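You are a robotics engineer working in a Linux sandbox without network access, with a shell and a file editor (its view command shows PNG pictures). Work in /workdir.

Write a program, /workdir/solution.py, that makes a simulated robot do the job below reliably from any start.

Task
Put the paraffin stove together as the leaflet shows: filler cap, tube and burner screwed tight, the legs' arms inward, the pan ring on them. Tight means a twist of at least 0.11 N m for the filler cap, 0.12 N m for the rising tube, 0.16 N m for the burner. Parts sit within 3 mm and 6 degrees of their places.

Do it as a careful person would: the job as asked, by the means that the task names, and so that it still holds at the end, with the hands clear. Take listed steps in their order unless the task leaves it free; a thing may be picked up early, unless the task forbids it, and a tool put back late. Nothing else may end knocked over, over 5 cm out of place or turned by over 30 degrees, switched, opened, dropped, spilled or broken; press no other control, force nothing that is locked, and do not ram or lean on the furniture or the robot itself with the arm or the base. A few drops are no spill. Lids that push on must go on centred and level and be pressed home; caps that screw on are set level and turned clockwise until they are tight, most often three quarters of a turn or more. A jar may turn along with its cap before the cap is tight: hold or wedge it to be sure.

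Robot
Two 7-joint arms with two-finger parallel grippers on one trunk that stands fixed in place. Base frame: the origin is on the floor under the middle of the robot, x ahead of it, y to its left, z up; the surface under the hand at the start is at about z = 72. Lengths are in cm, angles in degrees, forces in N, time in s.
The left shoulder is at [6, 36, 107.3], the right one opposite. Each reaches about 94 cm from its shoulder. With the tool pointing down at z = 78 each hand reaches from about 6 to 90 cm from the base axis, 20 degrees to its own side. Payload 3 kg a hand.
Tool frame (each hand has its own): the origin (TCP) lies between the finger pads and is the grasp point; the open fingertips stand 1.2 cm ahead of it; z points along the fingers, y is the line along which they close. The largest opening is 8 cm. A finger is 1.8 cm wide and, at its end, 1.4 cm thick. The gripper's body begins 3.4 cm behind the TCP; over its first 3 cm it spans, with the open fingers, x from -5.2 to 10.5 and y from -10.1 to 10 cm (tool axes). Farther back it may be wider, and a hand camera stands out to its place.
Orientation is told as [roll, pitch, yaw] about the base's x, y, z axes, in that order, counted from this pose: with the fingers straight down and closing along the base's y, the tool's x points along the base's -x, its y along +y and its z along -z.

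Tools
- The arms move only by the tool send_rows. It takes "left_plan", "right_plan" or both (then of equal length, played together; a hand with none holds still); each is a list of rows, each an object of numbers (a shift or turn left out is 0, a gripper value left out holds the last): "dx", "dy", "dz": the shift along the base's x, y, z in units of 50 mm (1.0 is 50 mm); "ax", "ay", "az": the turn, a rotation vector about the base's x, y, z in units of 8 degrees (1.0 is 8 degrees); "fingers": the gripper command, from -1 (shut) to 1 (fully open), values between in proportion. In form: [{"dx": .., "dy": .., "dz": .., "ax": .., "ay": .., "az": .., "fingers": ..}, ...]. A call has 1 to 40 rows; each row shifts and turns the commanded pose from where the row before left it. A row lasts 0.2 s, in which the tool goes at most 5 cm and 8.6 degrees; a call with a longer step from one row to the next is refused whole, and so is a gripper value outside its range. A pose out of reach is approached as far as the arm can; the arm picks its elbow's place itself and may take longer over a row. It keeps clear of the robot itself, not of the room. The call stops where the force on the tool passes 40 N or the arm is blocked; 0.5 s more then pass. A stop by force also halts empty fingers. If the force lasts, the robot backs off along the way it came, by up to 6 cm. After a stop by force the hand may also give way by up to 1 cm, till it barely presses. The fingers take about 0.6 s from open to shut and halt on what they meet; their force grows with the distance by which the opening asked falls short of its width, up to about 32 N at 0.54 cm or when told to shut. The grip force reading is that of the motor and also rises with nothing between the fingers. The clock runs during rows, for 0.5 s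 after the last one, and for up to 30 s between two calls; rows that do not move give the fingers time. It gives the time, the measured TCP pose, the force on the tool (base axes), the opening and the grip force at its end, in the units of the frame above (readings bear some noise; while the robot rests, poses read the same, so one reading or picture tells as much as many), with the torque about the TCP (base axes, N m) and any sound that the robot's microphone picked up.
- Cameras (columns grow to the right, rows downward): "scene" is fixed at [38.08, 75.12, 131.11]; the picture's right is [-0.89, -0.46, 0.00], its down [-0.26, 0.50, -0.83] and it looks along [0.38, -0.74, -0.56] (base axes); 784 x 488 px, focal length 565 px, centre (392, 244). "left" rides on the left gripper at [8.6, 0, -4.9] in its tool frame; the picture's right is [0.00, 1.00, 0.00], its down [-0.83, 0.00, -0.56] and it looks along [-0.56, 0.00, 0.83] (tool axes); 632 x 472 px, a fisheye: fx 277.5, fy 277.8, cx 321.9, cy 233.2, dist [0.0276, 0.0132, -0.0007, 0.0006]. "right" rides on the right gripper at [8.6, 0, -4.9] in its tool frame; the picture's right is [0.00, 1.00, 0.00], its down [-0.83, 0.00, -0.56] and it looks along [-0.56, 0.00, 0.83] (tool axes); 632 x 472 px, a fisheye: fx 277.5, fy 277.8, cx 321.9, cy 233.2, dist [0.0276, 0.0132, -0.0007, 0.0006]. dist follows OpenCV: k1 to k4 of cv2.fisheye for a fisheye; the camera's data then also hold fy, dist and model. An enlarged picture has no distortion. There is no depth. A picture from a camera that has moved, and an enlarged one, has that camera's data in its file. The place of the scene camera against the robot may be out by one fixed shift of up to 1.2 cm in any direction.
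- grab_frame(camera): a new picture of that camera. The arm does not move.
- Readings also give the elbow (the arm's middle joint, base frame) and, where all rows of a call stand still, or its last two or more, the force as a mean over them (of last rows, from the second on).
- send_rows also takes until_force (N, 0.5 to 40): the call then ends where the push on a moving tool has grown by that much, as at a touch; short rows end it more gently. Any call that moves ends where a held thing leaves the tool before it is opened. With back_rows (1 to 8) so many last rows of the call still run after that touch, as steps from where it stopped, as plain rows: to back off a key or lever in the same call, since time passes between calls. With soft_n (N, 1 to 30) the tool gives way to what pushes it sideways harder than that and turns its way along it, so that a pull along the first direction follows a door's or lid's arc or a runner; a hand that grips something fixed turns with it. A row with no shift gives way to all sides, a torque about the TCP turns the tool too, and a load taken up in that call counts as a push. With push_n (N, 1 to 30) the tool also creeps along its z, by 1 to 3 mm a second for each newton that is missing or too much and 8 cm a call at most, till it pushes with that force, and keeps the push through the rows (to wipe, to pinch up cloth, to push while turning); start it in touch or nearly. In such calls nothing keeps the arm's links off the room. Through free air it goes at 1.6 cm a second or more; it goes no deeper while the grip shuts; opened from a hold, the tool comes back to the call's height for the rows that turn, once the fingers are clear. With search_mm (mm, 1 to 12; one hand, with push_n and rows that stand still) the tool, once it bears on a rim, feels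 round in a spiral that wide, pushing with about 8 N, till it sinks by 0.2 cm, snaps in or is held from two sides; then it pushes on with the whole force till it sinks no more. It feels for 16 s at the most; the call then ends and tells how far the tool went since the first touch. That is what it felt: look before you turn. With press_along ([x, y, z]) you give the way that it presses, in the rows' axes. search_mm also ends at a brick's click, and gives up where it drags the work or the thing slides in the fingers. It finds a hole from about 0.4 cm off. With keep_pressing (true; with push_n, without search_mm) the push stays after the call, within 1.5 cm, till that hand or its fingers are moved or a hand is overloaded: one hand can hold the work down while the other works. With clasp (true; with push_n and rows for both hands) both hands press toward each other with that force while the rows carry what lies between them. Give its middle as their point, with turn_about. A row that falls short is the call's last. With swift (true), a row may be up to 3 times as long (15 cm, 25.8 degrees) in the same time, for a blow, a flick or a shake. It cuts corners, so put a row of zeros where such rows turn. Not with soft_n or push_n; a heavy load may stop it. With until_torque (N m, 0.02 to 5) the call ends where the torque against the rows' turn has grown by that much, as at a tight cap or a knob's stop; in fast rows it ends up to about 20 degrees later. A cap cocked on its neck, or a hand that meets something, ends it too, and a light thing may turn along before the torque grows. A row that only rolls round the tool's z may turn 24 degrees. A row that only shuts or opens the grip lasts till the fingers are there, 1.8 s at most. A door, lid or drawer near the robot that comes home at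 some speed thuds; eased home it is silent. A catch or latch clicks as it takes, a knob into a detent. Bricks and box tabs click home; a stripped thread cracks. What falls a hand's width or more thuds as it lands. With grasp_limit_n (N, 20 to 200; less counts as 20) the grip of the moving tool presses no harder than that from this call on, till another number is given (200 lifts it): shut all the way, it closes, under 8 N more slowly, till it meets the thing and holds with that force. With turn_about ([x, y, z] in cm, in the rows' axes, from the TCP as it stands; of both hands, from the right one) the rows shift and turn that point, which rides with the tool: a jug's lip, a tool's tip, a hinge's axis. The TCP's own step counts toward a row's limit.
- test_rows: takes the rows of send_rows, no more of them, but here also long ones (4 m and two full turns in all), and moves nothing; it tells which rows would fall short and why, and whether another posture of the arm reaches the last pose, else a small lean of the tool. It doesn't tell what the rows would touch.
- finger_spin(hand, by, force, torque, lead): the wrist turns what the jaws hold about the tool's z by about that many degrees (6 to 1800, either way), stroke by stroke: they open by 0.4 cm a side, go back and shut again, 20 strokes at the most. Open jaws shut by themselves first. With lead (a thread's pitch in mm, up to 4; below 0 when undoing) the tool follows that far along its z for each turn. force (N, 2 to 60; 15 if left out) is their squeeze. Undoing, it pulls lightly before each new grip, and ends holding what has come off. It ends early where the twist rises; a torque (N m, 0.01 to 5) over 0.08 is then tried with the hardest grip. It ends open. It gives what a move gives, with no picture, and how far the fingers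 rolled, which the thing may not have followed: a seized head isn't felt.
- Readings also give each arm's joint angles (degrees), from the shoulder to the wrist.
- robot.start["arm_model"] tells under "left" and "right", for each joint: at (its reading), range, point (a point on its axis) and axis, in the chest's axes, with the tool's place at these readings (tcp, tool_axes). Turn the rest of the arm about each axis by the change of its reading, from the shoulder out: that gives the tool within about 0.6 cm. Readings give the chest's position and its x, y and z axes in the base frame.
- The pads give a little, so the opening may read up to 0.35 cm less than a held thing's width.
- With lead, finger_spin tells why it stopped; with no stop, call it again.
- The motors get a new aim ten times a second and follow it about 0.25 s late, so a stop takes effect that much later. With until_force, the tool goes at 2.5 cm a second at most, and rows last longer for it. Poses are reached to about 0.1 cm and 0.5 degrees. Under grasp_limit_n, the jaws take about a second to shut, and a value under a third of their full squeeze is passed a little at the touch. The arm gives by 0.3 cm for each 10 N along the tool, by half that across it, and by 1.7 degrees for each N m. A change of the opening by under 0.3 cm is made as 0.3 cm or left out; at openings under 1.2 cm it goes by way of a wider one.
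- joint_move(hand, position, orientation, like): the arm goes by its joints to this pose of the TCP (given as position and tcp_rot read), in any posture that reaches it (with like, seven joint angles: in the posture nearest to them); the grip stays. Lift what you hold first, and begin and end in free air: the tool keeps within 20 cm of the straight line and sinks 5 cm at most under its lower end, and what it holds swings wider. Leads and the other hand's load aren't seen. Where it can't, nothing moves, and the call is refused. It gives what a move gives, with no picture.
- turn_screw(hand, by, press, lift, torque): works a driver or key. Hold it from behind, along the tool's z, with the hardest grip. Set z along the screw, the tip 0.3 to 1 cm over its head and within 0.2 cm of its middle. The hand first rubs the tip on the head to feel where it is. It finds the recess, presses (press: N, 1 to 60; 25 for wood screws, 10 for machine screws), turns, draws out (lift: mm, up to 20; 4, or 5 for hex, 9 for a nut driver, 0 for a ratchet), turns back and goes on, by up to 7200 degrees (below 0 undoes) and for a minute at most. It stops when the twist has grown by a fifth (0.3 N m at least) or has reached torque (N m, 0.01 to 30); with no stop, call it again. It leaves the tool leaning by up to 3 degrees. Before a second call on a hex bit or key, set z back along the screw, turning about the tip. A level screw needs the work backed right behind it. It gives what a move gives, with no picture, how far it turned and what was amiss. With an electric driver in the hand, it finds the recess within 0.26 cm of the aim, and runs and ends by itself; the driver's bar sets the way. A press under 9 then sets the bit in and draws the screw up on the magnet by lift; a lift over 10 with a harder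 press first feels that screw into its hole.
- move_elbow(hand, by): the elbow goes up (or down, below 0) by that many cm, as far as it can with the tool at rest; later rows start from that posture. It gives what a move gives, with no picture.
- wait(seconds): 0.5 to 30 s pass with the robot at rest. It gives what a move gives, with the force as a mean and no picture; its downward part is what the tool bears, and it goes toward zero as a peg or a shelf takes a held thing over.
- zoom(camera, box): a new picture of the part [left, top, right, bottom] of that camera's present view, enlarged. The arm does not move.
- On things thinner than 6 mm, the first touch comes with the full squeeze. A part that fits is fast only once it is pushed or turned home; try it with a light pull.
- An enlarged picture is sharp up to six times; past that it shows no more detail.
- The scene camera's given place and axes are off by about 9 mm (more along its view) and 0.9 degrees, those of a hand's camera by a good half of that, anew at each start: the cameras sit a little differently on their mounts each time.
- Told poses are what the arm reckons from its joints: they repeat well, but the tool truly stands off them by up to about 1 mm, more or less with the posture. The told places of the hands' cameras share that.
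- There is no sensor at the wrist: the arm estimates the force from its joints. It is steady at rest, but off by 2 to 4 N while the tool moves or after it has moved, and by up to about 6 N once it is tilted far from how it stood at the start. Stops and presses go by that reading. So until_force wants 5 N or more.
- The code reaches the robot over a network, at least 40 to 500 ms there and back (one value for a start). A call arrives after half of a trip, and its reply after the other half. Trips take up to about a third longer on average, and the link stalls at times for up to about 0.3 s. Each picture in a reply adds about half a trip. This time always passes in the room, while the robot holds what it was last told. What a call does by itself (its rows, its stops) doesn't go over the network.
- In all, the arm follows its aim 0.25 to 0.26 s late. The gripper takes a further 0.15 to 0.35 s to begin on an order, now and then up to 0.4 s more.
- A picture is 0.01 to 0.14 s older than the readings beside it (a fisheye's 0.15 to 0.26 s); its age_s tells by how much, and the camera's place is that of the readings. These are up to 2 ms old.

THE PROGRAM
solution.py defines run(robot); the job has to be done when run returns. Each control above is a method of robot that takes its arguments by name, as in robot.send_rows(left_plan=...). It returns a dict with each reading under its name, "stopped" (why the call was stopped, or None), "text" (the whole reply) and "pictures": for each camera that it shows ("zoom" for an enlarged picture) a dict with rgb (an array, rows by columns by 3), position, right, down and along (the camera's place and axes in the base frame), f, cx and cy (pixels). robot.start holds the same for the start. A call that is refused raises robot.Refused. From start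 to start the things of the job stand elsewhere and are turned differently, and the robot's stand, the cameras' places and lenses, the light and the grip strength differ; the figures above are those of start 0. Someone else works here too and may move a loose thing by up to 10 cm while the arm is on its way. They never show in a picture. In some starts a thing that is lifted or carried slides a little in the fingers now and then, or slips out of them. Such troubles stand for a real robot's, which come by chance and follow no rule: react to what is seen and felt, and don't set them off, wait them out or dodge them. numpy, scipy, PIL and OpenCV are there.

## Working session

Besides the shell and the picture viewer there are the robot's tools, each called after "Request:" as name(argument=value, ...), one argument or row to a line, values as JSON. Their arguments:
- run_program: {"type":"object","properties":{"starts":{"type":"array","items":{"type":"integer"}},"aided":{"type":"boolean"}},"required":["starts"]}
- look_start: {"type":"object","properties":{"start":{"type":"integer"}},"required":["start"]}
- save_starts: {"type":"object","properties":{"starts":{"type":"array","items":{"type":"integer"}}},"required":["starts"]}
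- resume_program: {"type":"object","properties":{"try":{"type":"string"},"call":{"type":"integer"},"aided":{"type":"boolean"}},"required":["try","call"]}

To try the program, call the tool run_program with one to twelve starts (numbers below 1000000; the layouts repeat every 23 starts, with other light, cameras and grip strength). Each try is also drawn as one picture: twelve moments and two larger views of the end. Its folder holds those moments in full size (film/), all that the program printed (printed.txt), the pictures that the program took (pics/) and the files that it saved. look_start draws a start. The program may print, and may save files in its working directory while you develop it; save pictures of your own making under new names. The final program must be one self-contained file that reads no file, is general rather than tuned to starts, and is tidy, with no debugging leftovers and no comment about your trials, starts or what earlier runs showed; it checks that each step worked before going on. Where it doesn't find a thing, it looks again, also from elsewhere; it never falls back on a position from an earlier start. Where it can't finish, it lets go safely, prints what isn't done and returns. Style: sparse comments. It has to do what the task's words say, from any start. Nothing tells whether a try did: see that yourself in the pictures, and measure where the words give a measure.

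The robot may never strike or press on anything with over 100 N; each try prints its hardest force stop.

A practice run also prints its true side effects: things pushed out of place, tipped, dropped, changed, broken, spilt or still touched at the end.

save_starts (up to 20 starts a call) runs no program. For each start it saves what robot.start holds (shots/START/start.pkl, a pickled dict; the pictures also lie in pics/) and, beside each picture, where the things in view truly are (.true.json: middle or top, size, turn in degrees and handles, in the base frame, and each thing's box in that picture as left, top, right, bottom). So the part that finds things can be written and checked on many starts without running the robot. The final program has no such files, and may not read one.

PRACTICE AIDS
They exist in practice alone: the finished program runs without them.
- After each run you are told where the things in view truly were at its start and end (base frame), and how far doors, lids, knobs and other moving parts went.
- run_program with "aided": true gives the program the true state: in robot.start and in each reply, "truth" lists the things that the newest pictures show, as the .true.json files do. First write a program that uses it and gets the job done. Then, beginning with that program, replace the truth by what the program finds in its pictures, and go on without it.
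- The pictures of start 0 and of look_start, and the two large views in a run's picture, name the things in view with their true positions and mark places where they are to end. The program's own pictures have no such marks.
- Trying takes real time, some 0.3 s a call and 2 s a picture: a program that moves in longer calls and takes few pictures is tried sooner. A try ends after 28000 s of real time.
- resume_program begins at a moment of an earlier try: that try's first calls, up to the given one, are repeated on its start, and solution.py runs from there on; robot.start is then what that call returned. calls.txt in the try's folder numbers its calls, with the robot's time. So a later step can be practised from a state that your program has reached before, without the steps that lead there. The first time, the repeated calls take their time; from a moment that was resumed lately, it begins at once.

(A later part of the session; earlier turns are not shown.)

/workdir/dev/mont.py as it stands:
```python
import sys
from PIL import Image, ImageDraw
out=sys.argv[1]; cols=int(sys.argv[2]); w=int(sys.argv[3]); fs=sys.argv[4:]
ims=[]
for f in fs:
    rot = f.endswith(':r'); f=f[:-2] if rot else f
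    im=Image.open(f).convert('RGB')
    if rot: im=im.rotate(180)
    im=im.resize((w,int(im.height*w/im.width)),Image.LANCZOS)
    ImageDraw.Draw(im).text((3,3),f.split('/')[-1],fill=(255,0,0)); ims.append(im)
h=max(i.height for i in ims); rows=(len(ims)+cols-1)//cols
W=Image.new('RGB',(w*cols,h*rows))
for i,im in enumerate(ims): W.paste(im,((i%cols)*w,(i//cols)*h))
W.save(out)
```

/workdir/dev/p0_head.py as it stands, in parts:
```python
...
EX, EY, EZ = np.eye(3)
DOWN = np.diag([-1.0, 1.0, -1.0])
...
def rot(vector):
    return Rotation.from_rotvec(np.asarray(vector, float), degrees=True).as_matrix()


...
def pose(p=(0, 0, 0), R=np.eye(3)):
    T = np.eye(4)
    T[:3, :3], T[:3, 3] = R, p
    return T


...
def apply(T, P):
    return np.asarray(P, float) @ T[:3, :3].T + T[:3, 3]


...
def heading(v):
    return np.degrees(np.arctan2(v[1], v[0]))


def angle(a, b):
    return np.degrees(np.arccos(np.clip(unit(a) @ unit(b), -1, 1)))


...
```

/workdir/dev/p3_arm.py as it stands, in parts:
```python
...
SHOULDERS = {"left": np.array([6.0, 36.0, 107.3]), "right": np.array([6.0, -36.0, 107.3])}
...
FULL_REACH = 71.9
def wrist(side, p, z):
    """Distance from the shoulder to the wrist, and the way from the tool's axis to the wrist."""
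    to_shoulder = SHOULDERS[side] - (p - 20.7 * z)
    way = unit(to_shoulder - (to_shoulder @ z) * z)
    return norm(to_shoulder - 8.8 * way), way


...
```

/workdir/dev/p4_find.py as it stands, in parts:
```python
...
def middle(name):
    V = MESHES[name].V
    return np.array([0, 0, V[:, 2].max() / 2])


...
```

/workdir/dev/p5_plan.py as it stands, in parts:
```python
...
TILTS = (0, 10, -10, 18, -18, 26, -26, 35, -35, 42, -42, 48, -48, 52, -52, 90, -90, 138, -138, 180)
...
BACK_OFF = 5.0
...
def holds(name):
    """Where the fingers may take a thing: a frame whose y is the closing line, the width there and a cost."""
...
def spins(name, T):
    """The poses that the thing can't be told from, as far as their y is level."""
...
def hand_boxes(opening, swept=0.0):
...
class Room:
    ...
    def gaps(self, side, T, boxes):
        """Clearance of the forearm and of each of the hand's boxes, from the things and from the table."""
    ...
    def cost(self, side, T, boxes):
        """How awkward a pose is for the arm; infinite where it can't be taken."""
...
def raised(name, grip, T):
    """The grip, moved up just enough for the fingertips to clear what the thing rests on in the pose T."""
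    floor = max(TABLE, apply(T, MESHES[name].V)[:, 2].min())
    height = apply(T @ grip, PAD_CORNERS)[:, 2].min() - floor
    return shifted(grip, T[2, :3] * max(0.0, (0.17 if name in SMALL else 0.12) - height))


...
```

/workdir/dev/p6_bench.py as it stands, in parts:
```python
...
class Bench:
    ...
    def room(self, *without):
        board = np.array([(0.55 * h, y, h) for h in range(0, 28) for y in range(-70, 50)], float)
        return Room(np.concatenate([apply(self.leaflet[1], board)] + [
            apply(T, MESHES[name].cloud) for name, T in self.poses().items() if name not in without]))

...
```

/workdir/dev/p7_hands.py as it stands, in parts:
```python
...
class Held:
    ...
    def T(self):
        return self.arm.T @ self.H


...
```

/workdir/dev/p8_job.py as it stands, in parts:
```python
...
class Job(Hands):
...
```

```bash
cd /workdir/runs && for d in 021_start0 023_start* 024_start* 042_start*; do echo "== $d"; cat $d/printed.txt | grep -E " d[0-9]|slip|left the|TROUBLE" | cut -c1-220; done
```

```text
== 021_start0
[92] filler l c0 0/0>69,9,80 L0.87 S0.72 H0.93e(0,0,0) d0.0/0 gap0.02 C0.91 0.02,0.07,0 g48 g45 g37 g31 g16 g9 a5/24T0.16 a3/24T-0.07 a11/24T0.13 g0 T0 -0.17[y-2 foot79.2 t0 r131]
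[262] rising l c4 39/52>70,13,80 L0.76 S0.78 H0.77e(0,0,0) d0.0/0 gap-0.01 C0.77 0.08,-0.01,1 g50 g50 g42 g31 g27 g15 g7 g2 a6/24T0.21 a2/24T0.13 a8/24T0.38 a2/24T0.14 a7/24T0.29 g-1 T0 -0.01[y-29 foot79.0 t0 r145]
[486] spirit l c5 26/26>71,13,82 L0.94 S0.71 H0.85e(0,0,0) d0.1/0 gap-0.02 C0.91 0.06,-0.02,0
[525] burner l c0 0/0>71,13,83 L0.91 S0.78 H0.86e(-1,1,0) d0.0/0 gap-0.03 C0.87 0.00,-0.02,0 g46 g47 g40 g29 g24 g10 g5 g-3 a5/24T0.27 a13/24T0.24 g-3 T0 0.00[y-49 foot82.7 t0 r0]
[735] inner  l c2 0/0>71,13,86 L0.88 S0.79 H0.94e(0,0,0) d0.0/0 gap-0.01 C0.89 0.04,-0.01,0
[772] outer  l c2 0/0>71,13,86 L0.93 S0.77 H0.69e(0,-1,-1) d0.0/0 gap-0.00 C0.87 0.03,-0.01,0
[811] third  l c0 2/0>73,6,74 L0.91 S0.76 H0.96e(0,0,0)y1 d0.1/0 gap-0.00 C0.92 0.03,0.04,0
== 023_start1
[94] filler l c2 18/18>72,14,80 L0.85 S0.71 H0.91e(0,1,-1) d0.0/0 gap0.07 C0.88 0.08,0.12,0 51 40 35 25 a4/120 16 16 a2 a5 a4 STOP[209] 7 (left hand): the held thing left the tool; the commanded p left[0.  0.1 0.6] a7 -t
TROUBLE[213] the tank isn't where it was -5 -3 a4 a2 a2 a2 a5 a7 -tank
TROUBLE[272] the tank isn't where it was 4 3 a2 a4 a2 a5 a4 a6 5
[341] rising l c5 39/52>72,10,79 L0.76 S0.75 H0.73e(-1,-1,-1) d0.1/1 gap-0.02 C0.80 0.08,-0.09,0 51 47 42 34 27 17 13 1 a2 a7 a7 0 -burner
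[541] spirit l c1 18/18>73,9,82 L0.88 S0.68 H0.85e(-1,0,-1) d0.1/0 gap0.00 C0.87 0.12,-0.09,0
[580] burner l c0 0/0>73,9,83 L0.81 S0.69 H0.78e(0,0,-1) d0.0/0 gap-0.03 C0.77 0.06,-0.01,0 45 46 37 26 26 14 2 a2 1 a12 -2
[778] inner  l c4 18/18>73,9,86 L0.81 S0.78 H0.88e(-1,0,-1) d0.0/0 gap-0.02 C0.88 0.00,-0.08,0
[820] outer  l c3 18/18>73,9,86 L0.90 S0.74 H0.77e(0,0,-1) d0.0/0 gap-0.01 C0.82 0.03,-0.01,0
[857] third  l c1 2/0>75,2,74 L0.76 S0.73 H0.82e(0,0,-2)y-1 d0.3/1 gap0.06 C0.65 0.21,-0.00,2
[900] second l c1 2/0>78,14,74 L0.64 S0.69 H0.77e(-1,0,1)y1 d0.5/2 gap0.27
TROUBLE[927] the second leg didn't go home S0.69 H0.81e(0,1,-1)y-0 d0.2/0 gap0.14 C0.67 0.06,-0.04,1
[973] first  r c4 48/48>66,11,74 L0.87 S0.62w H0.87e(0,0,0)y1 d0.6/1 gap-0.13 C0.91 0.08,0.01,0
[1022] pan ri r c0 0/0>73,9,89 L0.78 H0.85e(1,0,0) d0.1/1 S0.75w H0.80e(1,0,0) d0.0/0 gap0.01 C0.77 0.08,-0.03,0The stove is assembled.
== 023_start2
[86] filler l c1 18/18>69,2,80 L0.91 S0.71 H0.87e(-1,1,0) d0.0/0 gap0.02 C0.91 0.03,-0.01,0 48 44 32 36 16 6 a4 a17 1
[243] rising l c3 38/52>70,6,79 L0.78 S0.75 H0.77e(-1,1,0) d0.1/1 gap0.00 C0.77 0.12,-0.03,1 47 47 45 41 33 16 9 6 a10 a10 -2
[424] spirit l c0 0/0>71,6,82 L0.86 S0.73 H0.82e(0,0,0) d0.0/0 gap-0.02 C0.87 0.01,-0.11,0
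[461] burner l c0 0/0>71,6,83 L0.84 S0.76 H0.83e(0,1,0) d0.1/1 gap-0.05 C0.84 0.05,-0.14,0 47 50 42 37 28 18 11 -2 a8 a10 -0
[664] inner  l c4 18/18>68,-2,86 L0.84 S0.84 H0.85e(-1,1,0) d0.0/0 gap0.00 C0.87 0.13,-0.04,0
[703] outer  l c2 0/0>68,-2,86 L0.93 S0.74 H0.80e(1,2,0) d0.0/0 gap0.05 C0.88 0.04,-0.03,0
[743] third  r c1 10/10>70,-9,74 L0.93 S0.84 H0.97e(1,-1,1)y0 d0.2/1 gap0.08 C0.96 0.17,-0.02,1
[781] second r c1 2/0>61,-0,74 L0.84 S0.84 H0.94e(0,0,1)y0 d0.1/0 gap0.13 C0.97 0.11,0.05,0
[826] first  r c2 10/10>73,-14,73 L0.90 S0.80 H0.93e(0,0,1)y-0 d0.1/1 gap0.03 C0.84 0.02,0.03,3 LOOSE
[864] first  r c2 3/0>73,3,74 L0.94 S0.73 H0.95e(0,-1,1)y0 d0.0/1 gap0.12 C0.91 0.08,-0.02,1
[909] pan ri r c0 0/0>68,-2,89 L0.90 H0.90e(1,-1,-1) d0.2/0 S0.85w H0.90e(0,0,-1) d0.0/0 gap0.02 C0.89 0.17,0.03,0The stove is assembled.
== 023_start3
[122] filler r c3 35/35>67,9,80 L0.88 S0.88 H0.91e(0,0,0) d0.2/1 gap0.04 C0.81 0.03,0.02,1 44 48 37 27 18 7 a5 a16 0
[320] rising l c1 0/0>79,31,73 L0.67 STOP[322] 3 (left hand): the held thing left the tool; the commanded p left[-0.1  0.1 -0.4]
TROUBLE[322] stopped in row 3 (left hand): the held thing left the tool; the commanded pose is now the 
TROUBLE[322] the rising tube slipped out of the fingers C0.23 0.33,-0.03,1 LOOSE
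[354] rising l c1 2/0>79,31,73 L0.83 H0.86e(0,1,1) d0.0/0 gap0.06
[402] rising l c4 38/52>72,8,80 L0.86 S0.80 H0.84e(-1,0,0) d0.0/0 gap-0.00 C0.87 0.01,0.03,0 49 46 40 34 25 15 8 a2 -1 a12 -4 -burner
[636] spirit l c0 0/0>72,8,82 L0.86 S0.79 H0.86e(0,0,0) d0.0/0 gap-0.07 C0.85 0.04,-0.14,0
[685] burner l c1 18/18>72,8,83 L0.84 S0.84 H0.80e(0,0,0) d0.0/0 gap-0.08 C0.90 0.12,-0.11,0 46 51 43 35 25 17 9 1 a7 a16 -3
[922] inner  l c3 18/18>72,8,86 L0.87 STOP[923] 3 (left hand): the held thing left the tool; the commanded p left[-0.  -0.  -0.1]
TROUBLE[923] stopped in row 3 (left hand): the held thing left the tool; the commanded pose is now the 
TROUBLE[923] the inner cap slipped out of the fingers
[953] inner  l c3 18/18>72,8,86 L0.88 S0.86 H0.85e(-1,0,1) d0.0/0 gap-0.05 C0.87 0.02,-0.05,0
[1002] outer  l c2 10/10>72,8,86 L0.92 S0.76 H0.81e(0,0,1) d0.0/0 gap-0.05 C0.92 0.03,-0.05,0
[1047] third  l c1 10/10>78,4,74 L0.75 S0.80 H0.85e(0,0,1)y1 d0.2/1 gap0.05 C0.86 0.04,-0.02,0
[1105] second r c3 48/48>66,6,74 L0.96 S0.79 H0.95e(0,0,1)y0 d0.1/0 gap-0.10 C0.95 0.02,0.05,2
[1155] first  r c3 35/35>73,-7,73 L0.94 S0.78 H0.94e(1,0,0)y-0 d0.3/1 gap-0.08 C0.96 0.13,0.03,3 LOOSE
TROUBLE[1179] there is no way to fit the first leg from here
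[1249] first  l c4 3/0>65,10,74 L0.75 S0.73 H0.88e(0,0,0)y-0 d0.2/1 gap0.04 C0.61 0.07,0.09,2
[1318] pan ri r c2 35/35>64,3,89 L0.91 H0.89e(0,0,-1) d0.3/17 STOP[1329] 11 (right hand): the held thing left the tool; the commanded left[-0.   0.2 -1.5]
TROUBLE[1329] stopped in row 11 (right hand): the held thing left the tool; the commanded pose is now th
TROUBLE[1329] the pan ring slipped out of the fingers C0.15 0.38,0.02,1 LOOSE -holder C0.11 0.35,0.01,1 LOOSE C0.19 0.36,-0.01,1 LOOSE C0.18 0.25,-0.02,2 LOOSE C0.14 0.40,-0.02,0 LOOSE C0.20 0.32,-0.05,3 LOOSE C0.20 0.39
TROUBLE[1439] not found: pan ring C0.20 0.29,-0.06,1 LOOSE C0.20 0.24,-0.01,1 LOOSE C0.17 0.53,-0.01,2 LOOSE C0.14 0.36,0.02,1 LOOSE C0.19 0.31,-0.01,1 LOOSE
TROUBLE[1520] not found: pan ring C0.20 0.32,-0.05,1 LOOSE C0.20 0.24,0.01,1 LOOSE C0.16 0.56,-0.04,1 LOOSE C0.14 0.45,0.04,1 LOOSE C0.22 0.56,-0.01,3 LOOSE
TROUBLE[1601] not found: pan ringNot done: pan ring
== 024_start4
[100] filler l c0 0/0>64,7,80 L90 F42 STOP[103] the held thing left the to left[-0.  -0.1  0. ]
TROUBLE[103] the held thing left the tool; the commanded pose i
TROUBLE[103] the filler cap slipped out of the fingers
[317] rising l c1 0/0>73,26,73 L69 STOP[321] the held thing left the to left[-0.1 -0.  -0.4]
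TROUBLE[321] the held thing left the tool; the commanded pose i
TROUBLE[321] the rising tube slipped out of the fingers
TROUBLE[988] the tank isn't where it was S82 H87 k0.9
TROUBLE[1039] the second leg clung to a finger -tank
TROUBLE[1041] the tank isn't where it was S77 H86 k0.7
TROUBLE[1087] the second leg clung to a finger -tank
TROUBLE[1089] the tank isn't where it was S83 H87e(1,1,2)y-1 k0.9
TROUBLE[1133] the second leg clung to a finger
TROUBLE[1133] there is no place for the second legNot done: first leg, second leg, pan ring
== 024_start5
TROUBLE[1002] the second leg clung to a finger S74w H83 k0.9
TROUBLE[1025] the second leg clung to a finger S77w H86 k0.9
TROUBLE[1048] the second leg clung to a finger S75w H85 k0.9
TROUBLE[1072] the second leg clung to a finger -tank
TROUBLE[1074] the tank isn't where it was S79 H81 k0.8
TROUBLE[1122] the second leg clung to a finger S77 H82 k0.7
TROUBLE[1145] the second leg clung to a finger S79 H83 k0.8
TROUBLE[1169] the second leg clung to a finger S80 H83 k0.8
TROUBLE[1193] the second leg clung to a finger S54w H84 gap2.88
TROUBLE[1211] the second leg didn't go home
TROUBLE[1211] there is no place for the second legNot done: first leg, second leg, pan ring
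== 024_start6
[835] second r c1 2/0>75,-4,74 L75 S76 H80e(2,-2,3)y0 d0.1/3 gap1.11
TROUBLE[857] the second leg didn't go home S78 H80e(2,-2,2)y1 STOP[877] the force on the tool chan left[ 0.  0. -1.] gap0.85
TROUBLE[879] the second leg didn't go home S78 H82e(2,-3,3)y0 gap1.44
TROUBLE[898] the second leg didn't go home S79 H81e(3,-3,2)y0 gap0.68 k0.9
TROUBLE[922] the second leg clung to a finger -tank
TROUBLE[924] the tank isn't where it was -holder S77 H82e(2,-2,3)y-0 gap1.24
TROUBLE[968] the second leg didn't go home S77 H80e(1,-2,1)y0 gap0.88
TROUBLE[988] the second leg didn't go home S80 H79e(1,-4,3)y0 gap0.17 k0.7
TROUBLE[1014] the second leg clung to a finger S82 H79e(1,-4,3)y1 gap0.18 k0.7
TROUBLE[1038] the second leg clung to a finger S54w H77e(1,-5,3)y1 gap3.09
TROUBLE[1055] the second leg didn't go home
TROUBLE[1055] there is no place for the second legNot done: first leg, second leg, pan ring
== 024_start8
[85] filler l c0 0/0>62,8,80 L87 F44 STOP[88] the held thing left the to left[ 0.  -0.1  0.1]
TROUBLE[88] the held thing left the tool; the commanded pose i
TROUBLE[88] the filler cap slipped out of the fingers
TROUBLE[499] there is no way to fit the spirit cup from here
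TROUBLE[826] the inner cap didn't go home S76 H95 C90
[901] third  r c0 2/0>68,1,74 L91 S76 H91e(1,-2,0)y-0 d0.3/2 C96
TROUBLE[969] the second leg clung to a finger -tank
TROUBLE[970] the tank isn't where it was S75 H91 k0.7
TROUBLE[1018] the second leg clung to a finger -tank
TROUBLE[1019] the tank isn't where it was S77 H92 k0.7
TROUBLE[1054] the second leg clung to a finger -tank
TROUBLE[1055] the tank isn't where it was
TROUBLE[1069] there is no place for the second legNot done: first leg, second leg, pan ring
== 042_start10
TROUBLE[172] there is no way to fit the rising tube from here
TROUBLE[208] there is no way to fit the rising tube from here
TROUBLE[246] there is no way to fit the rising tube from here
TROUBLE[276] there is no way to fit the rising tube from here
TROUBLE[316] there is no way to fit the rising tube from here
TROUBLE[349] there is no way to fit the rising tube from here
TROUBLE[388] there is no way to fit the rising tube from here
TROUBLE[415] there is no way to fit the rising tube from here
TROUBLE[453] there is no way to fit the rising tube from here
TROUBLE[484] there is no way to fit the rising tube from hereNot done: rising tube, spirit cup, burner, inner cap, outer cap, first leg, second leg, third leg, pan ring
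== 042_start11
TROUBLE[904] the fingers missed the second leg -second
TROUBLE[938] the fingers missed the second leg -second
TROUBLE[977] the fingers missed the second leg
== 042_start26
TROUBLE[283] there is no way to fit the rising tube from here
[696] spirit l c0 0/0>64,6,82 L85 S73 H81 d0.4/0 C87
TROUBLE[1084] the fingers missed the third leg
TROUBLE[1126] the force on the tool passed its limit at 40 N (th -holder S58w H76 gap3.36
TROUBLE[1155] the third leg didn't go home S59w H69e(-4,5,-8)y0 d0.7/8
TROUBLE[1157] the third leg has turned in the fingers S64w H74e(-3,4,-7)y0 d0.3/0 gap3.05
TROUBLE[1184] the third leg didn't go home S66w H72e(-3,3,-3)y-0 d0.4/3 gap3.49
TROUBLE[1203] the third leg didn't go home S68w H78e(-2,4,1)y-0 d0.5/4 gap3.49
TROUBLE[1221] the third leg didn't go home S62w H82e(-3,5,1)y-0 d0.4/4 gap3.91
TROUBLE[1240] the third leg didn't go home -pan ri
TROUBLE[1258] the right hand fell short
TROUBLE[1258] there is no place for the third leg SOUND ['heard: thud']Not done: first leg, second leg, third leg, pan ring
== 042_start27
[232] rising l c1 0/0>73,26,73 L65 H62e(0,-2,0) d0.1/4
[697] inner  l c3 0/0>68,5,86 L67 S66 H72 d0.7/6 C90
TROUBLE[850] there is no way to fit the first leg from here
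== 042_start28
[66] rising l c4 38/38>67,33,73 L77 STOP[70] the held thing left the to left[0.4 1.6 0. ]
TROUBLE[70] the held thing left the tool; the commanded pose i
TROUBLE[70] the rising tube slipped out of the fingers
[335] rising l c4 42/48>69,16,80 L78 STOP[337] the held thing left the to left[-0.  -0.   7.7]
TROUBLE[337] the held thing left the tool; the commanded pose i
TROUBLE[337] the rising tube slipped out of the fingers
[632] burner l c0 0/0>70,16,83 L84 SOUND ['heard: thud'] STOP[639] the held thing left the to left[-1.2 -6.6  0.1]
TROUBLE[639] the held thing left the tool; the commanded pose i
TROUBLE[639] the burner slipped out of the fingers
[1023] second r c1 2/0>63,16,74 L91 w40/21 STOP[1025] the held thing left the to left[ 0.2  0.  -0. ]
TROUBLE[1025] the second leg slipped out of the fingers
== 042_start29
TROUBLE[954] the second leg isn't where it was put -tank SOUND ['heard: thud']
TROUBLE[1025] there is no way to fit the second leg from here
TROUBLE[1064] there is no way to fit the second leg from here
TROUBLE[1093] there is no way to fit the second leg from here
TROUBLE[1121] there is no way to fit the second leg from here
TROUBLE[1160] there is no way to fit the second leg from here
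TROUBLE[1192] there is no way to fit the second leg from here
TROUBLE[1222] there is no way to fit the second leg from here
TROUBLE[1250] there is no way to fit the second leg from here
TROUBLE[1281] there is no way to fit the second leg from hereNot done: first leg, second leg, pan ring
== 042_start9
```

```bash
cd /workdir/runs && cat 042_start26/printed.txt | cut -c1-260; cat 042_start9/printed.txt | cut -c1-260; cat 042_start29/printed.txt | cut -c1-260
```

```text
[64] tank l c1 0/0>71,10,72 L77
[110] filler r c3 35/35>67,9,80 L87 F22 S85 H92 C86 46 46 39 27 15 8 a11 a2x3 a15x4 0
TROUBLE[283] there is no way to fit the rising tube from here
[320] burner r c2 18/18>59,-12,72 L75 H80
[366] tank l c1 0/0>63,6,72 L81
[404] rising l c1 0/0>79,31,73 L68 H61
[450] rising l c3 38/52>63,6,80 L86 S83 H81 C86 47 48 47 32 24 13 7 -1 a6 a4x4 a9x4 -1
[696] spirit l c0 0/0>64,6,82 L85 S73 H81 d0.4/0 C87
[744] burner r c0 0/0>64,6,83 L86 S76 H85 C85 44 47 45 32 29 22 11 -0 a8 a14 -1
[971] inner  l c3 18/18>64,6,86 L87 S81 H88 C86
[1017] outer  l c2 10/10>64,6,86 L93 S76 H76 C87 -third 
TROUBLE[1084] the fingers missed the third leg
[1120] third  r c1 4/0>68,1,74 L81 w40/22 STOP[1126] the force on the tool pass left[-0.4  0.8 -0.2]
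TROUBLE[1126] the force on the tool passed its limit at 40 N (th -holder S58w H76 gap3.36
TROUBLE[1155] the third leg didn't go home S59w H69e(-4,5,-8)y0 d0.7/8
TROUBLE[1157] the third leg has turned in the fingers S64w H74e(-3,4,-7)y0 d0.3/0 gap3.05
TROUBLE[1184] the third leg didn't go home S66w H72e(-3,3,-3)y-0 d0.4/3 gap3.49
TROUBLE[1203] the third leg didn't go home S68w H78e(-2,4,1)y-0 d0.5/4 gap3.49
TROUBLE[1221] the third leg didn't go home S62w H82e(-3,5,1)y-0 d0.4/4 gap3.91
TROUBLE[1240] the third leg didn't go home -pan ri
TROUBLE[1258] the right hand fell short
TROUBLE[1258] there is no place for the third leg SOUND ['heard: thud']Not done: first leg, second leg, third leg, pan ring
TRUE leg(110,115,-98)t90 leg(100,107,-83)t88 leg(165,64,-98)t90 pan(141,313,-172)t0
 -filler
[36] filler r c0 0/0>63,-15,72 False
[63] filler r c0 0/0>63,-15,72 L91 F24 H90
[98] tank l c1 0/0>69,-2,72 L82 -filler
[118] filler r c2 0/0>70,-6,80 False -filler
[124] filler r c2 10/10>70,-6,80 False -filler
[126] filler r c1 0/0>70,-6,80 False -filler
[132] filler r c2 10/10>70,-6,80 False
[156] filler r c2 0/0>70,-6,80 L95 F24 S79 H89 C90 45 48 36 31 22 5 a2 a3 g? a4x-4 a3x-7 5x-3 a3x-4 a3x-8 4 a4x-4 4
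[358] rising l c4 39/52>71,0,79 L74 S78 H75 C77 0.18,-0.02,1 49 50 42 35 24 a2/120 22 11 -7 a3 a4 a7 a4 a13 0
[574] tank l c0 0/0>68,-3,72 L79
[604] spirit l c0 0/0>68,-3,82 L88 S79 H89 C93
[642] burner l c1 18/18>68,-3,83 L88 S83 H80 C91 46 46 41 34 25 18 13 4 a10 a14 -1
[834] inner  l c2 0/0>69,-2,86 L84 S82 H91 C90
[874] outer  l c3 18/18>69,-2,86 L92 S80 H84 C91 0.10,-0.14,0
[912] third  r c1 2/0>68,-9,74 L90 w40/24 S83 H86 k94y-0.0 C94 0.26,-0.06,2
[954] second r c1 2/0>63,2,74 L95 w38/24 S84 H88 k86y0.3 C90 0.24,-0.07,3
[999] first  r c2 2/0>75,1,74 L92 w40/24 S71 H88 k61y0.0 C84
[1046] pan ri r c0 0/0>69,-2,89 L87 H90e(0,0,-2) S78w H86 C86 0.04,-0.19,0The stove is assembled.
TRUE leg(-1,0,0)t1 leg(-1,-2,0)t2 leg(-2,1,0)t1 pan(1,0,0)t0

[59] tank l c0 0/0>69,2,72 L82
[102] filler r c2 18/18>71,-2,80 L93 F42 S75 H90 C88 47 45 39 27 15 9 a4 a10 2
[277] rising l c3 38/52>70,3,79 L78 S74 H72 C77 51 46 40 33 25 19 7 12 a11 a8 -1
[482] spirit l c1 10/10>71,2,82 L88 S75 H92 C90
[522] burner l c0 0/0>71,2,83 L86 S77 H85 C82 44 49 42 33 25 16 9 2 a11 a15 -2
[740] inner  l c2 0/0>71,2,86 L82 S75 H91 C88
[782] outer  l c2 10/10>71,2,86 L90 S74 H74 C85
[828] third  r c1 2/0>74,-4,74 L90 w38/21 S77 H79 k86y-0.0 C81
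[878] second r c1 2/0>64,2,74 L82 w38/21 S81 H81 CLING91y-1.1 CLING93y-1.2 CLING95y-1.2 CLING93y-1.1 CLING94y-1.1 CLING85y1.2 CLING77y0.0 CLING78y0.0 CLING94y-1.2 CLING95y-1.2 CLING82y1.2 k65y1.2 C32 0.20,0.00,4 LOOSE
TROUBLE[954] the second leg isn't where it was put -tank SOUND ['heard: thud']
TROUBLE[1025] there is no way to fit the second leg from here
[1055] tank l c1 0/0>67,2,72 L80
TROUBLE[1064] there is no way to fit the second leg from here
[1084] tank l c1 0/0>63,2,72 L79
TROUBLE[1093] there is no way to fit the second leg from here
[1111] tank l c1 0/0>64,-2,72 L79
TROUBLE[1121] there is no way to fit the second leg from here
[1148] tank r c1 0/0>68,-2,72 L79
TROUBLE[1160] there is no way to fit the second leg from here
[1180] tank r c1 0/0>66,6,72 L76
TROUBLE[1192] there is no way to fit the second leg from here
[1212] tank r c1 0/0>63,9,72 L78
TROUBLE[1222] there is no way to fit the second leg from here
[1241] tank r c1 0/0>63,13,72 L75
TROUBLE[1250] there is no way to fit the second leg from here
[1270] tank r c1 0/0>67,10,72 L75
TROUBLE[1281] there is no way to fit the second leg from hereNot done: first leg, second leg, pan ring
TRUE leg(0,-2,0)t2 leg(107,-112,-98)t90 leg(181,-142,-12)t3 pan(139,-398,-172)t0
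```

```bash
cd /workdir/runs/042_start26 && ls | tr '\n' ' ' | cut -c1-1800; echo; awk '$0 ~ /^/ {print}' calls.txt | awk '{ if (NR>1) print }' | grep -nE " 1(0[5-9]|1[0-3])[0-9]\.[0-9]" | cut -c1-170 | head -70
```

```text
calls.txt ck_0.0.pkl ck_1016.7.pkl ck_1037.6.pkl ck_1084.1.pkl ck_109.7.pkl ck_1090.0.pkl ck_1120.1.pkl ck_1125.6.pkl ck_1155.2.pkl ck_1157.2.pkl ck_1183.9.pkl ck_1202.8.pkl ck_1220.8.pkl ck_1239.8.pkl ck_125.3.pkl ck_282.8.pkl ck_320.0.pkl ck_334.3.pkl ck_35.3.pkl ck_379.5.pkl ck_404.2.pkl ck_420.3.pkl ck_450.5.pkl ck_468.9.pkl ck_668.8.pkl ck_695.5.pkl ck_713.0.pkl ck_743.7.pkl ck_76.2.pkl ck_760.2.pkl ck_948.6.pkl ck_971.0.pkl ck_991.1.pkl film film.png pics printed.txt s001_sight.pkl s001_sight.png s002_held.pkl s002_held.png s003_put.pkl s003_put.png s004_held.pkl s004_held.png s005_held.pkl s005_held.png s006_sight.pkl s006_sight.png s007_held.pkl s007_held.png s008_put.pkl s008_put.png s009_sight.pkl s009_sight.png s010_held.pkl s010_held.png s011_put.pkl s011_put.png s012_sight.pkl s012_sight.png s013_held.pkl s013_held.png s014_put.pkl s014_put.png s015_sight.pkl s015_sight.png s016_held.pkl s016_held.png s017_put.pkl s017_put.png s018_sight.pkl s018_sight.png s019_held.pkl s019_held.png s020_put.pkl s020_put.png s021_sight.pkl s021_sight.png s022_held.pkl s022_held.png s022_held_1.pkl s022_held_1.png s023_sight.pkl s023_sight.png s024_held.pkl s024_held.png s024_held_1.pkl s024_held_1.png s025_sight.pkl s025_sight.png s026_held.pkl s026_held.png s026_held_1.pkl s026_held_1.png s027_sight.pkl s027_sight.png s028_held.pkl s028_held.png s028_held_1.pkl s028_held_1.png s029_sight.pkl s029_sight.png s030_held.pkl s030_held.png s030_held_1.pkl s030_held_1.png s031_sight.pkl s031_sight.png s032_held.pkl s032_held.png s032_held_1.pkl s032_held_1.png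 solution.py trouble1.pkl trouble1.png trouble10.pkl trouble10.png trouble11.pkl trouble11.png trouble2.pkl trouble2.png trouble2_1.pkl trouble2_1.png trouble3.pkl trouble3.png trouble3_1.pkl trouble3_1.png trouble4.pkl tro

646:647 1054.5 s send_rows
647:648 1055.6 s send_rows
648:649 1055.9 s zoom
649:650 1056.3 s zoom
650:651 1058.5 s send_rows
651:652 1060.7 s send_rows
652:653 1061.7 s send_rows
653:654 1062.7 s send_rows
654:655 1063.7 s send_rows
655:656 1069.5 s send_rows
656:657 1075.3 s send_rows
657:658 1081.1 s send_rows
658:659 1082.5 s send_rows
659:660 1084.1 s send_rows
660:661 1086.3 s send_rows
661:662 1090.0 s send_rows
662:663 1090.2 s zoom
663:664 1090.8 s zoom
664:665 1091.9 s test_rows
665:666 1093.1 s send_rows
666:667 1093.4 s zoom
667:668 1098.1 s send_rows
668:669 1099.1 s send_rows
669:670 1099.4 s zoom
670:671 1099.8 s zoom
671:672 1102.1 s send_rows
672:673 1104.3 s send_rows
673:674 1105.3 s send_rows
674:675 1106.3 s send_rows
675:676 1107.3 s send_rows
676:677 1113.1 s send_rows
677:678 1118.9 s send_rows
678:679 1120.1 s send_rows
679:680 1122.1 s send_rows
680:681 1122.4 s test_rows
681:682 1123.4 s send_rows
682:683 1125.6 s send_rows
683:684 1127.8 s send_rows
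684:685 1132.2 s send_rows
685:686 1132.5 s zoom
686:687 1134.0 s test_rows
687:688 1139.2 s send_rows
688:689 1139.5 s zoom
```

```bash
cd /workdir/runs/042_start26 && ls pics | tail -60 | tr '\n' ' '; ls film
```

```text
729_zoom.json 729_zoom.png 744_zoom.json 744_zoom.png 747_zoom.json 747_zoom.png 748_zoom.json 748_zoom.png 749_zoom.json 749_zoom.png 750_zoom.json 750_zoom.png 760_zoom.json 760_zoom.png 762_zoom.json 762_zoom.png 763_zoom.json 763_zoom.png 764_zoom.json 764_zoom.png 768_zoom.json 768_zoom.png 769_zoom.json 769_zoom.png 770_zoom.json 770_zoom.png 771_zoom.json 771_zoom.png 781_zoom.json 781_zoom.png 782_zoom.json 782_zoom.png 783_zoom.json 783_zoom.png 784_zoom.json 784_zoom.png 794_zoom.json 794_zoom.png 795_zoom.json 795_zoom.png 796_zoom.json 796_zoom.png 797_zoom.json 797_zoom.png 809_zoom.json 809_zoom.png 810_zoom.json 810_zoom.png 811_zoom.json 811_zoom.png 812_zoom.json 812_zoom.png 822_zoom.json 822_zoom.png 825_zoom.json 825_zoom.png 826_zoom.json 826_zoom.png 834_zoom.json 834_zoom.png 00_0s.png
01_41s.png
02_95s.png
03_135s.png
04_191s.png
05_305s.png
06_419s.png
07_646s.png
08_757s.png
09_891s.png
10_1099s.png
11_1278s.png
```

View /workdir/runs/042_start26/film.png

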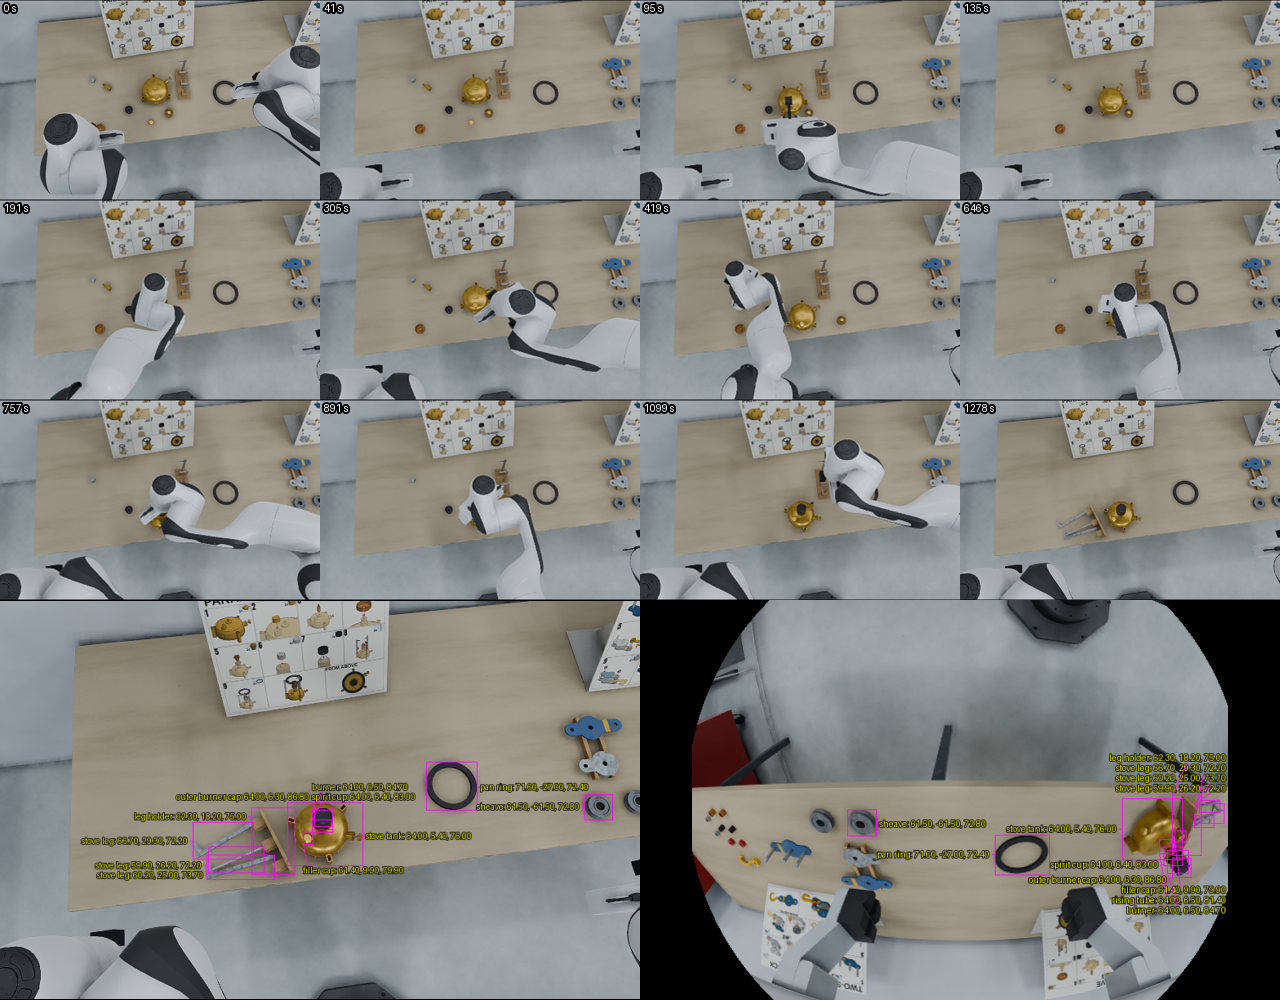

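```bash
cd /workdir/runs/042_start26 && python3 ../../dev/mont.py /tmp/m.png 3 420 pics/669_zoom.png pics/670_zoom.png pics/671_zoom.png pics/686_zoom.png pics/689_zoom.png s022_held.png 2>&1 | tail -1; ls pics | grep -E "^6[6-9]" | grep png | tr '\n' ' '
```

```text
FileNotFoundError: [Errno 2] No such file or directory: 'pics/670_zoom.png'
660_zoom.png 669_zoom.png 673_zoom.png 676_zoom.png 687_zoom.png 688_zoom.png 696_zoom.png 
```

```bash
cd /workdir/runs/042_start26 && python3 ../../dev/mont.py /tmp/m.png 3 420 pics/660_zoom.png pics/673_zoom.png pics/676_zoom.png pics/687_zoom.png pics/688_zoom.png s022_held.png 2>&1 | tail -1
```

```text
(no output)
```

View /tmp/m.png

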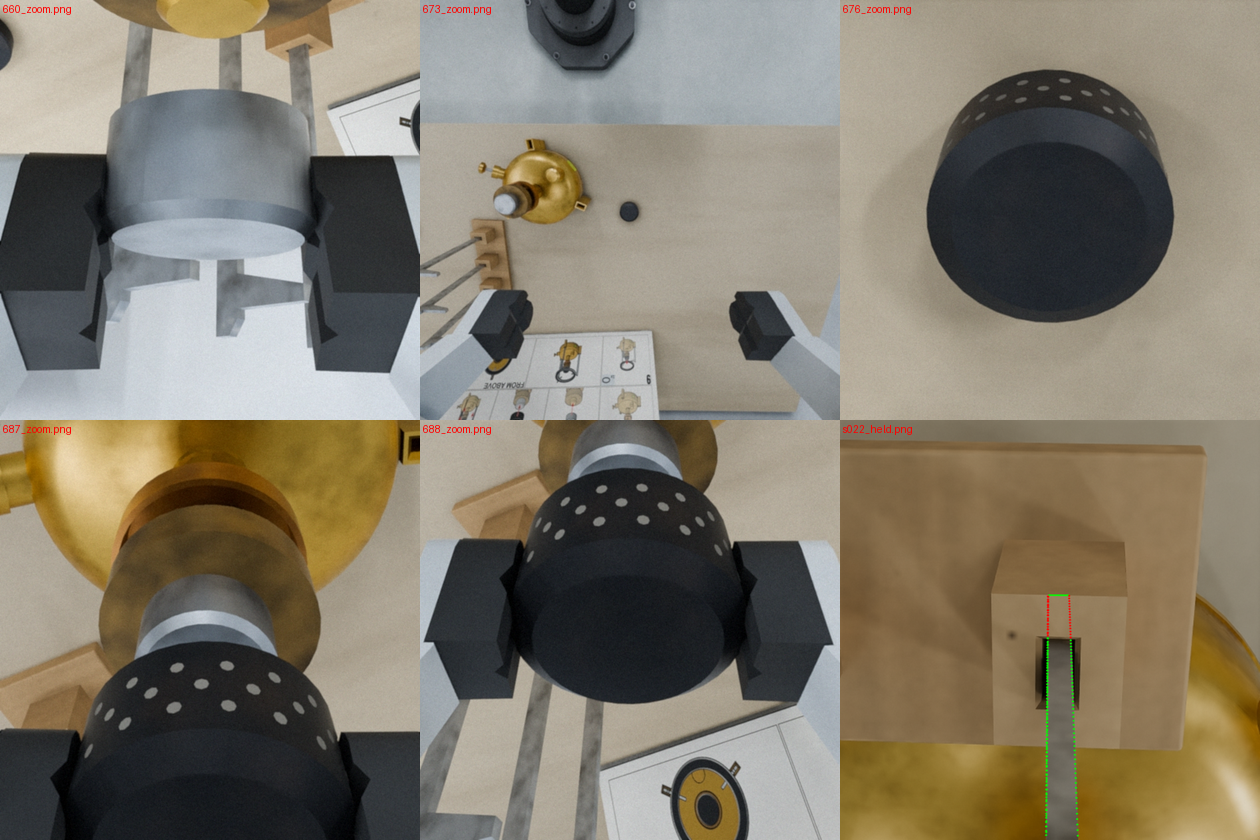

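```bash
cd /workdir/dev && cat ../runs/042_start10/printed.txt | cut -c1-150; cat > ck.py <<'E'
import json,glob,time,sys,pickle
for f in sorted(glob.glob('/workdir/dev/p[0-9]_*.py')): exec(open(f).read())
np.set_printoptions(precision=2,suppress=True,linewidth=170)
class A:
    def __init__(s,side): s.side=side
    def can_reach(s,*a): return True
def load(run,t):
    f=min(glob.glob(f'/workdir/runs/{run}/ck_*.pkl'),key=lambda f:abs(float(f.split('ck_')[1][:-4])-t))
    d=pickle.load(open(f,'rb')); j=Job.__new__(Job); j.__dict__.update(d); j.held=None; j.arms={k:A(k) for k in SHOULDERS}
    j.reaches=lambda *a: True
    return j
def desc(p): return f"{p.side[0]} c{p.cost:.1f} w{p.width} {angle((p.start@p.grip)[:3,2],-EZ):.0f}/{angle((p.goal@p.grip)[:3,2],-EZ):.0f}>{p.goal[0,3]:.0f},{p.goal[1,3]:.0f},{p.goal[2,3]:.0f}" if p else 'NONE'
def where(j): print(' '.join(f"{n.split()[0][:4]}({apply(T,middle(n))[0]:.0f},{apply(T,middle(n))[1]:.0f}"+(f",y{heading(T[:3,0]):.0f}" if n in('holder','tank') else f",a{heading(T[:3,2]):.0f}" if abs(T[2,2])<.5 else '')+')' for n,T in j.loose.items()))
E
cat > t7.py <<'E'
exec(open('ck.py').read())
for run,t,name in (('042_start10',172,'rising tube'),('042_start10',453,'rising tube'),('042_start29',1025,'second leg'),('042_start26',282,'rising tube'),('042_start27',850,'first leg')):
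    j=load(run,t); where(j); T=j.loose[name]; room=j.room(name)
    for hold,w,_ in holds(name):
      for S in spins(name,T):
        for side in SHOULDERS:
            out=[]
            for tilt in TILTS:
                g=hold@pose(R=rot(EY*tilt)@DOWN)
                if (S@g)[2,2]<-.55:
                    G=S@raised(name,g,S); sp=FULL_REACH-wrist(side,G[:3,3],G[:3,2])[0]
                    th,tb=room.gaps(side,G,hand_boxes(w+1.4,BACK_OFF)); c=room.cost(side,G,hand_boxes(w+1.4,BACK_OFF))
                    if sp>1.2: out.append(f"{tilt}:"+(f"{c:.0f}" if c<99 else f"th{th.argmin()}" if th[:5].min()<.5 or th.min()<.08 else f"tb{tb.argmin()}" if tb[:5].min()<.5 or tb.min()<.08 else 'roll'))
            if out and t!=850: print('  ',w,side,' '.join(out))
E
python3 t7.py
```

```text
[53] filler l c0 0/0>61,1,80 L91 F36 S69 H92 C83 45 39 35 27 15 6 a12 1
TROUBLE[172] there is no way to fit the rising tube from here
[198] tank l c0 0/0>63,5,72 L81
TROUBLE[208] there is no way to fit the rising tube from here
[235] tank r c0 0/0>64,9,72 L74
TROUBLE[246] there is no way to fit the rising tube from here
[266] tank r c0 0/0>67,6,72 L75
TROUBLE[276] there is no way to fit the rising tube from here
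[304] tank l c1 0/0>69,-1,72 L81
TROUBLE[316] there is no way to fit the rising tube from here
[337] tank l c1 0/0>70,3,72 L82
TROUBLE[349] there is no way to fit the rising tube from here
[376] tank r c0 0/0>63,13,72 L77
TROUBLE[388] there is no way to fit the rising tube from here
[407] tank r c1 0/0>67,12,72 L78
TROUBLE[415] there is no way to fit the rising tube from here
[442] tank l c0 0/0>70,9,72 L83
TROUBLE[453] there is no way to fit the rising tube from here
[472] tank l c0 0/0>64,17,72 L82
TROUBLE[484] there is no way to fit the rising tube from hereNot done: rising tube, spirit cup, burner, inner cap, outer cap, first leg, second leg, t
TRUE leg(255,-126,-12)t2 leg(287,-81,-12)t2 leg(319,-36,-12)t2 pan(113,523,-172)t0 spi(-176,190,-104)t0 inn(-39,-113,-140)t0 out(-245,52,-139)t0 ris(-
oute(88,24) burn(80,20) inne(62,29) spir(88,8) tank(65,1,y-94) hold(73,-19,y82) firs(78,-19) seco(72,-19) pan(78,-35) risi(80,-2,a129) thir(67,-18)
   2.13 left 35:th0 42:th0 48:th1 52:th1
   2.13 left -35:th0 -42:th0 -48:th1 -52:th1
oute(88,24) burn(80,20) inne(62,29) spir(88,8) tank(70,9,y-153) hold(73,-19,y82) firs(78,-19) seco(72,-19) pan(78,-35) risi(80,-2,a129) thir(67,-18)
   2.13 left 35:th0 42:th0 48:th0 52:th0
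   2.13 left -35:th0 -42:th0 -48:th0 -52:th0
hold(68,-19,y96) firs(74,-18) pan(69,-32) tank(71,3,y-34) seco(70,-11,a6)
   1.0 left -138:th1
   1.0 right -90:th1 -138:th1
   1.0 left -138:th1
   1.0 right -90:th1 -138:th1
   1.0 left 138:th1
   1.0 right 90:th1 138:th1
   1.0 left 138:th1
   1.0 right 90:th1 138:th1
hold(79,-7,y88) burn(65,3) oute(69,21) risi(82,31,a49) inne(87,37) spir(62,35) tank(72,8,y-99) firs(84,-7) seco(79,-7) thir(73,-7) pan(72,-27)
   2.13 left 90:1 138:3
   2.13 left -90:0 -138:th2
tank(69,6,y-145) hold(81,-7,y97) firs(86,-6) pan(79,-20)
```

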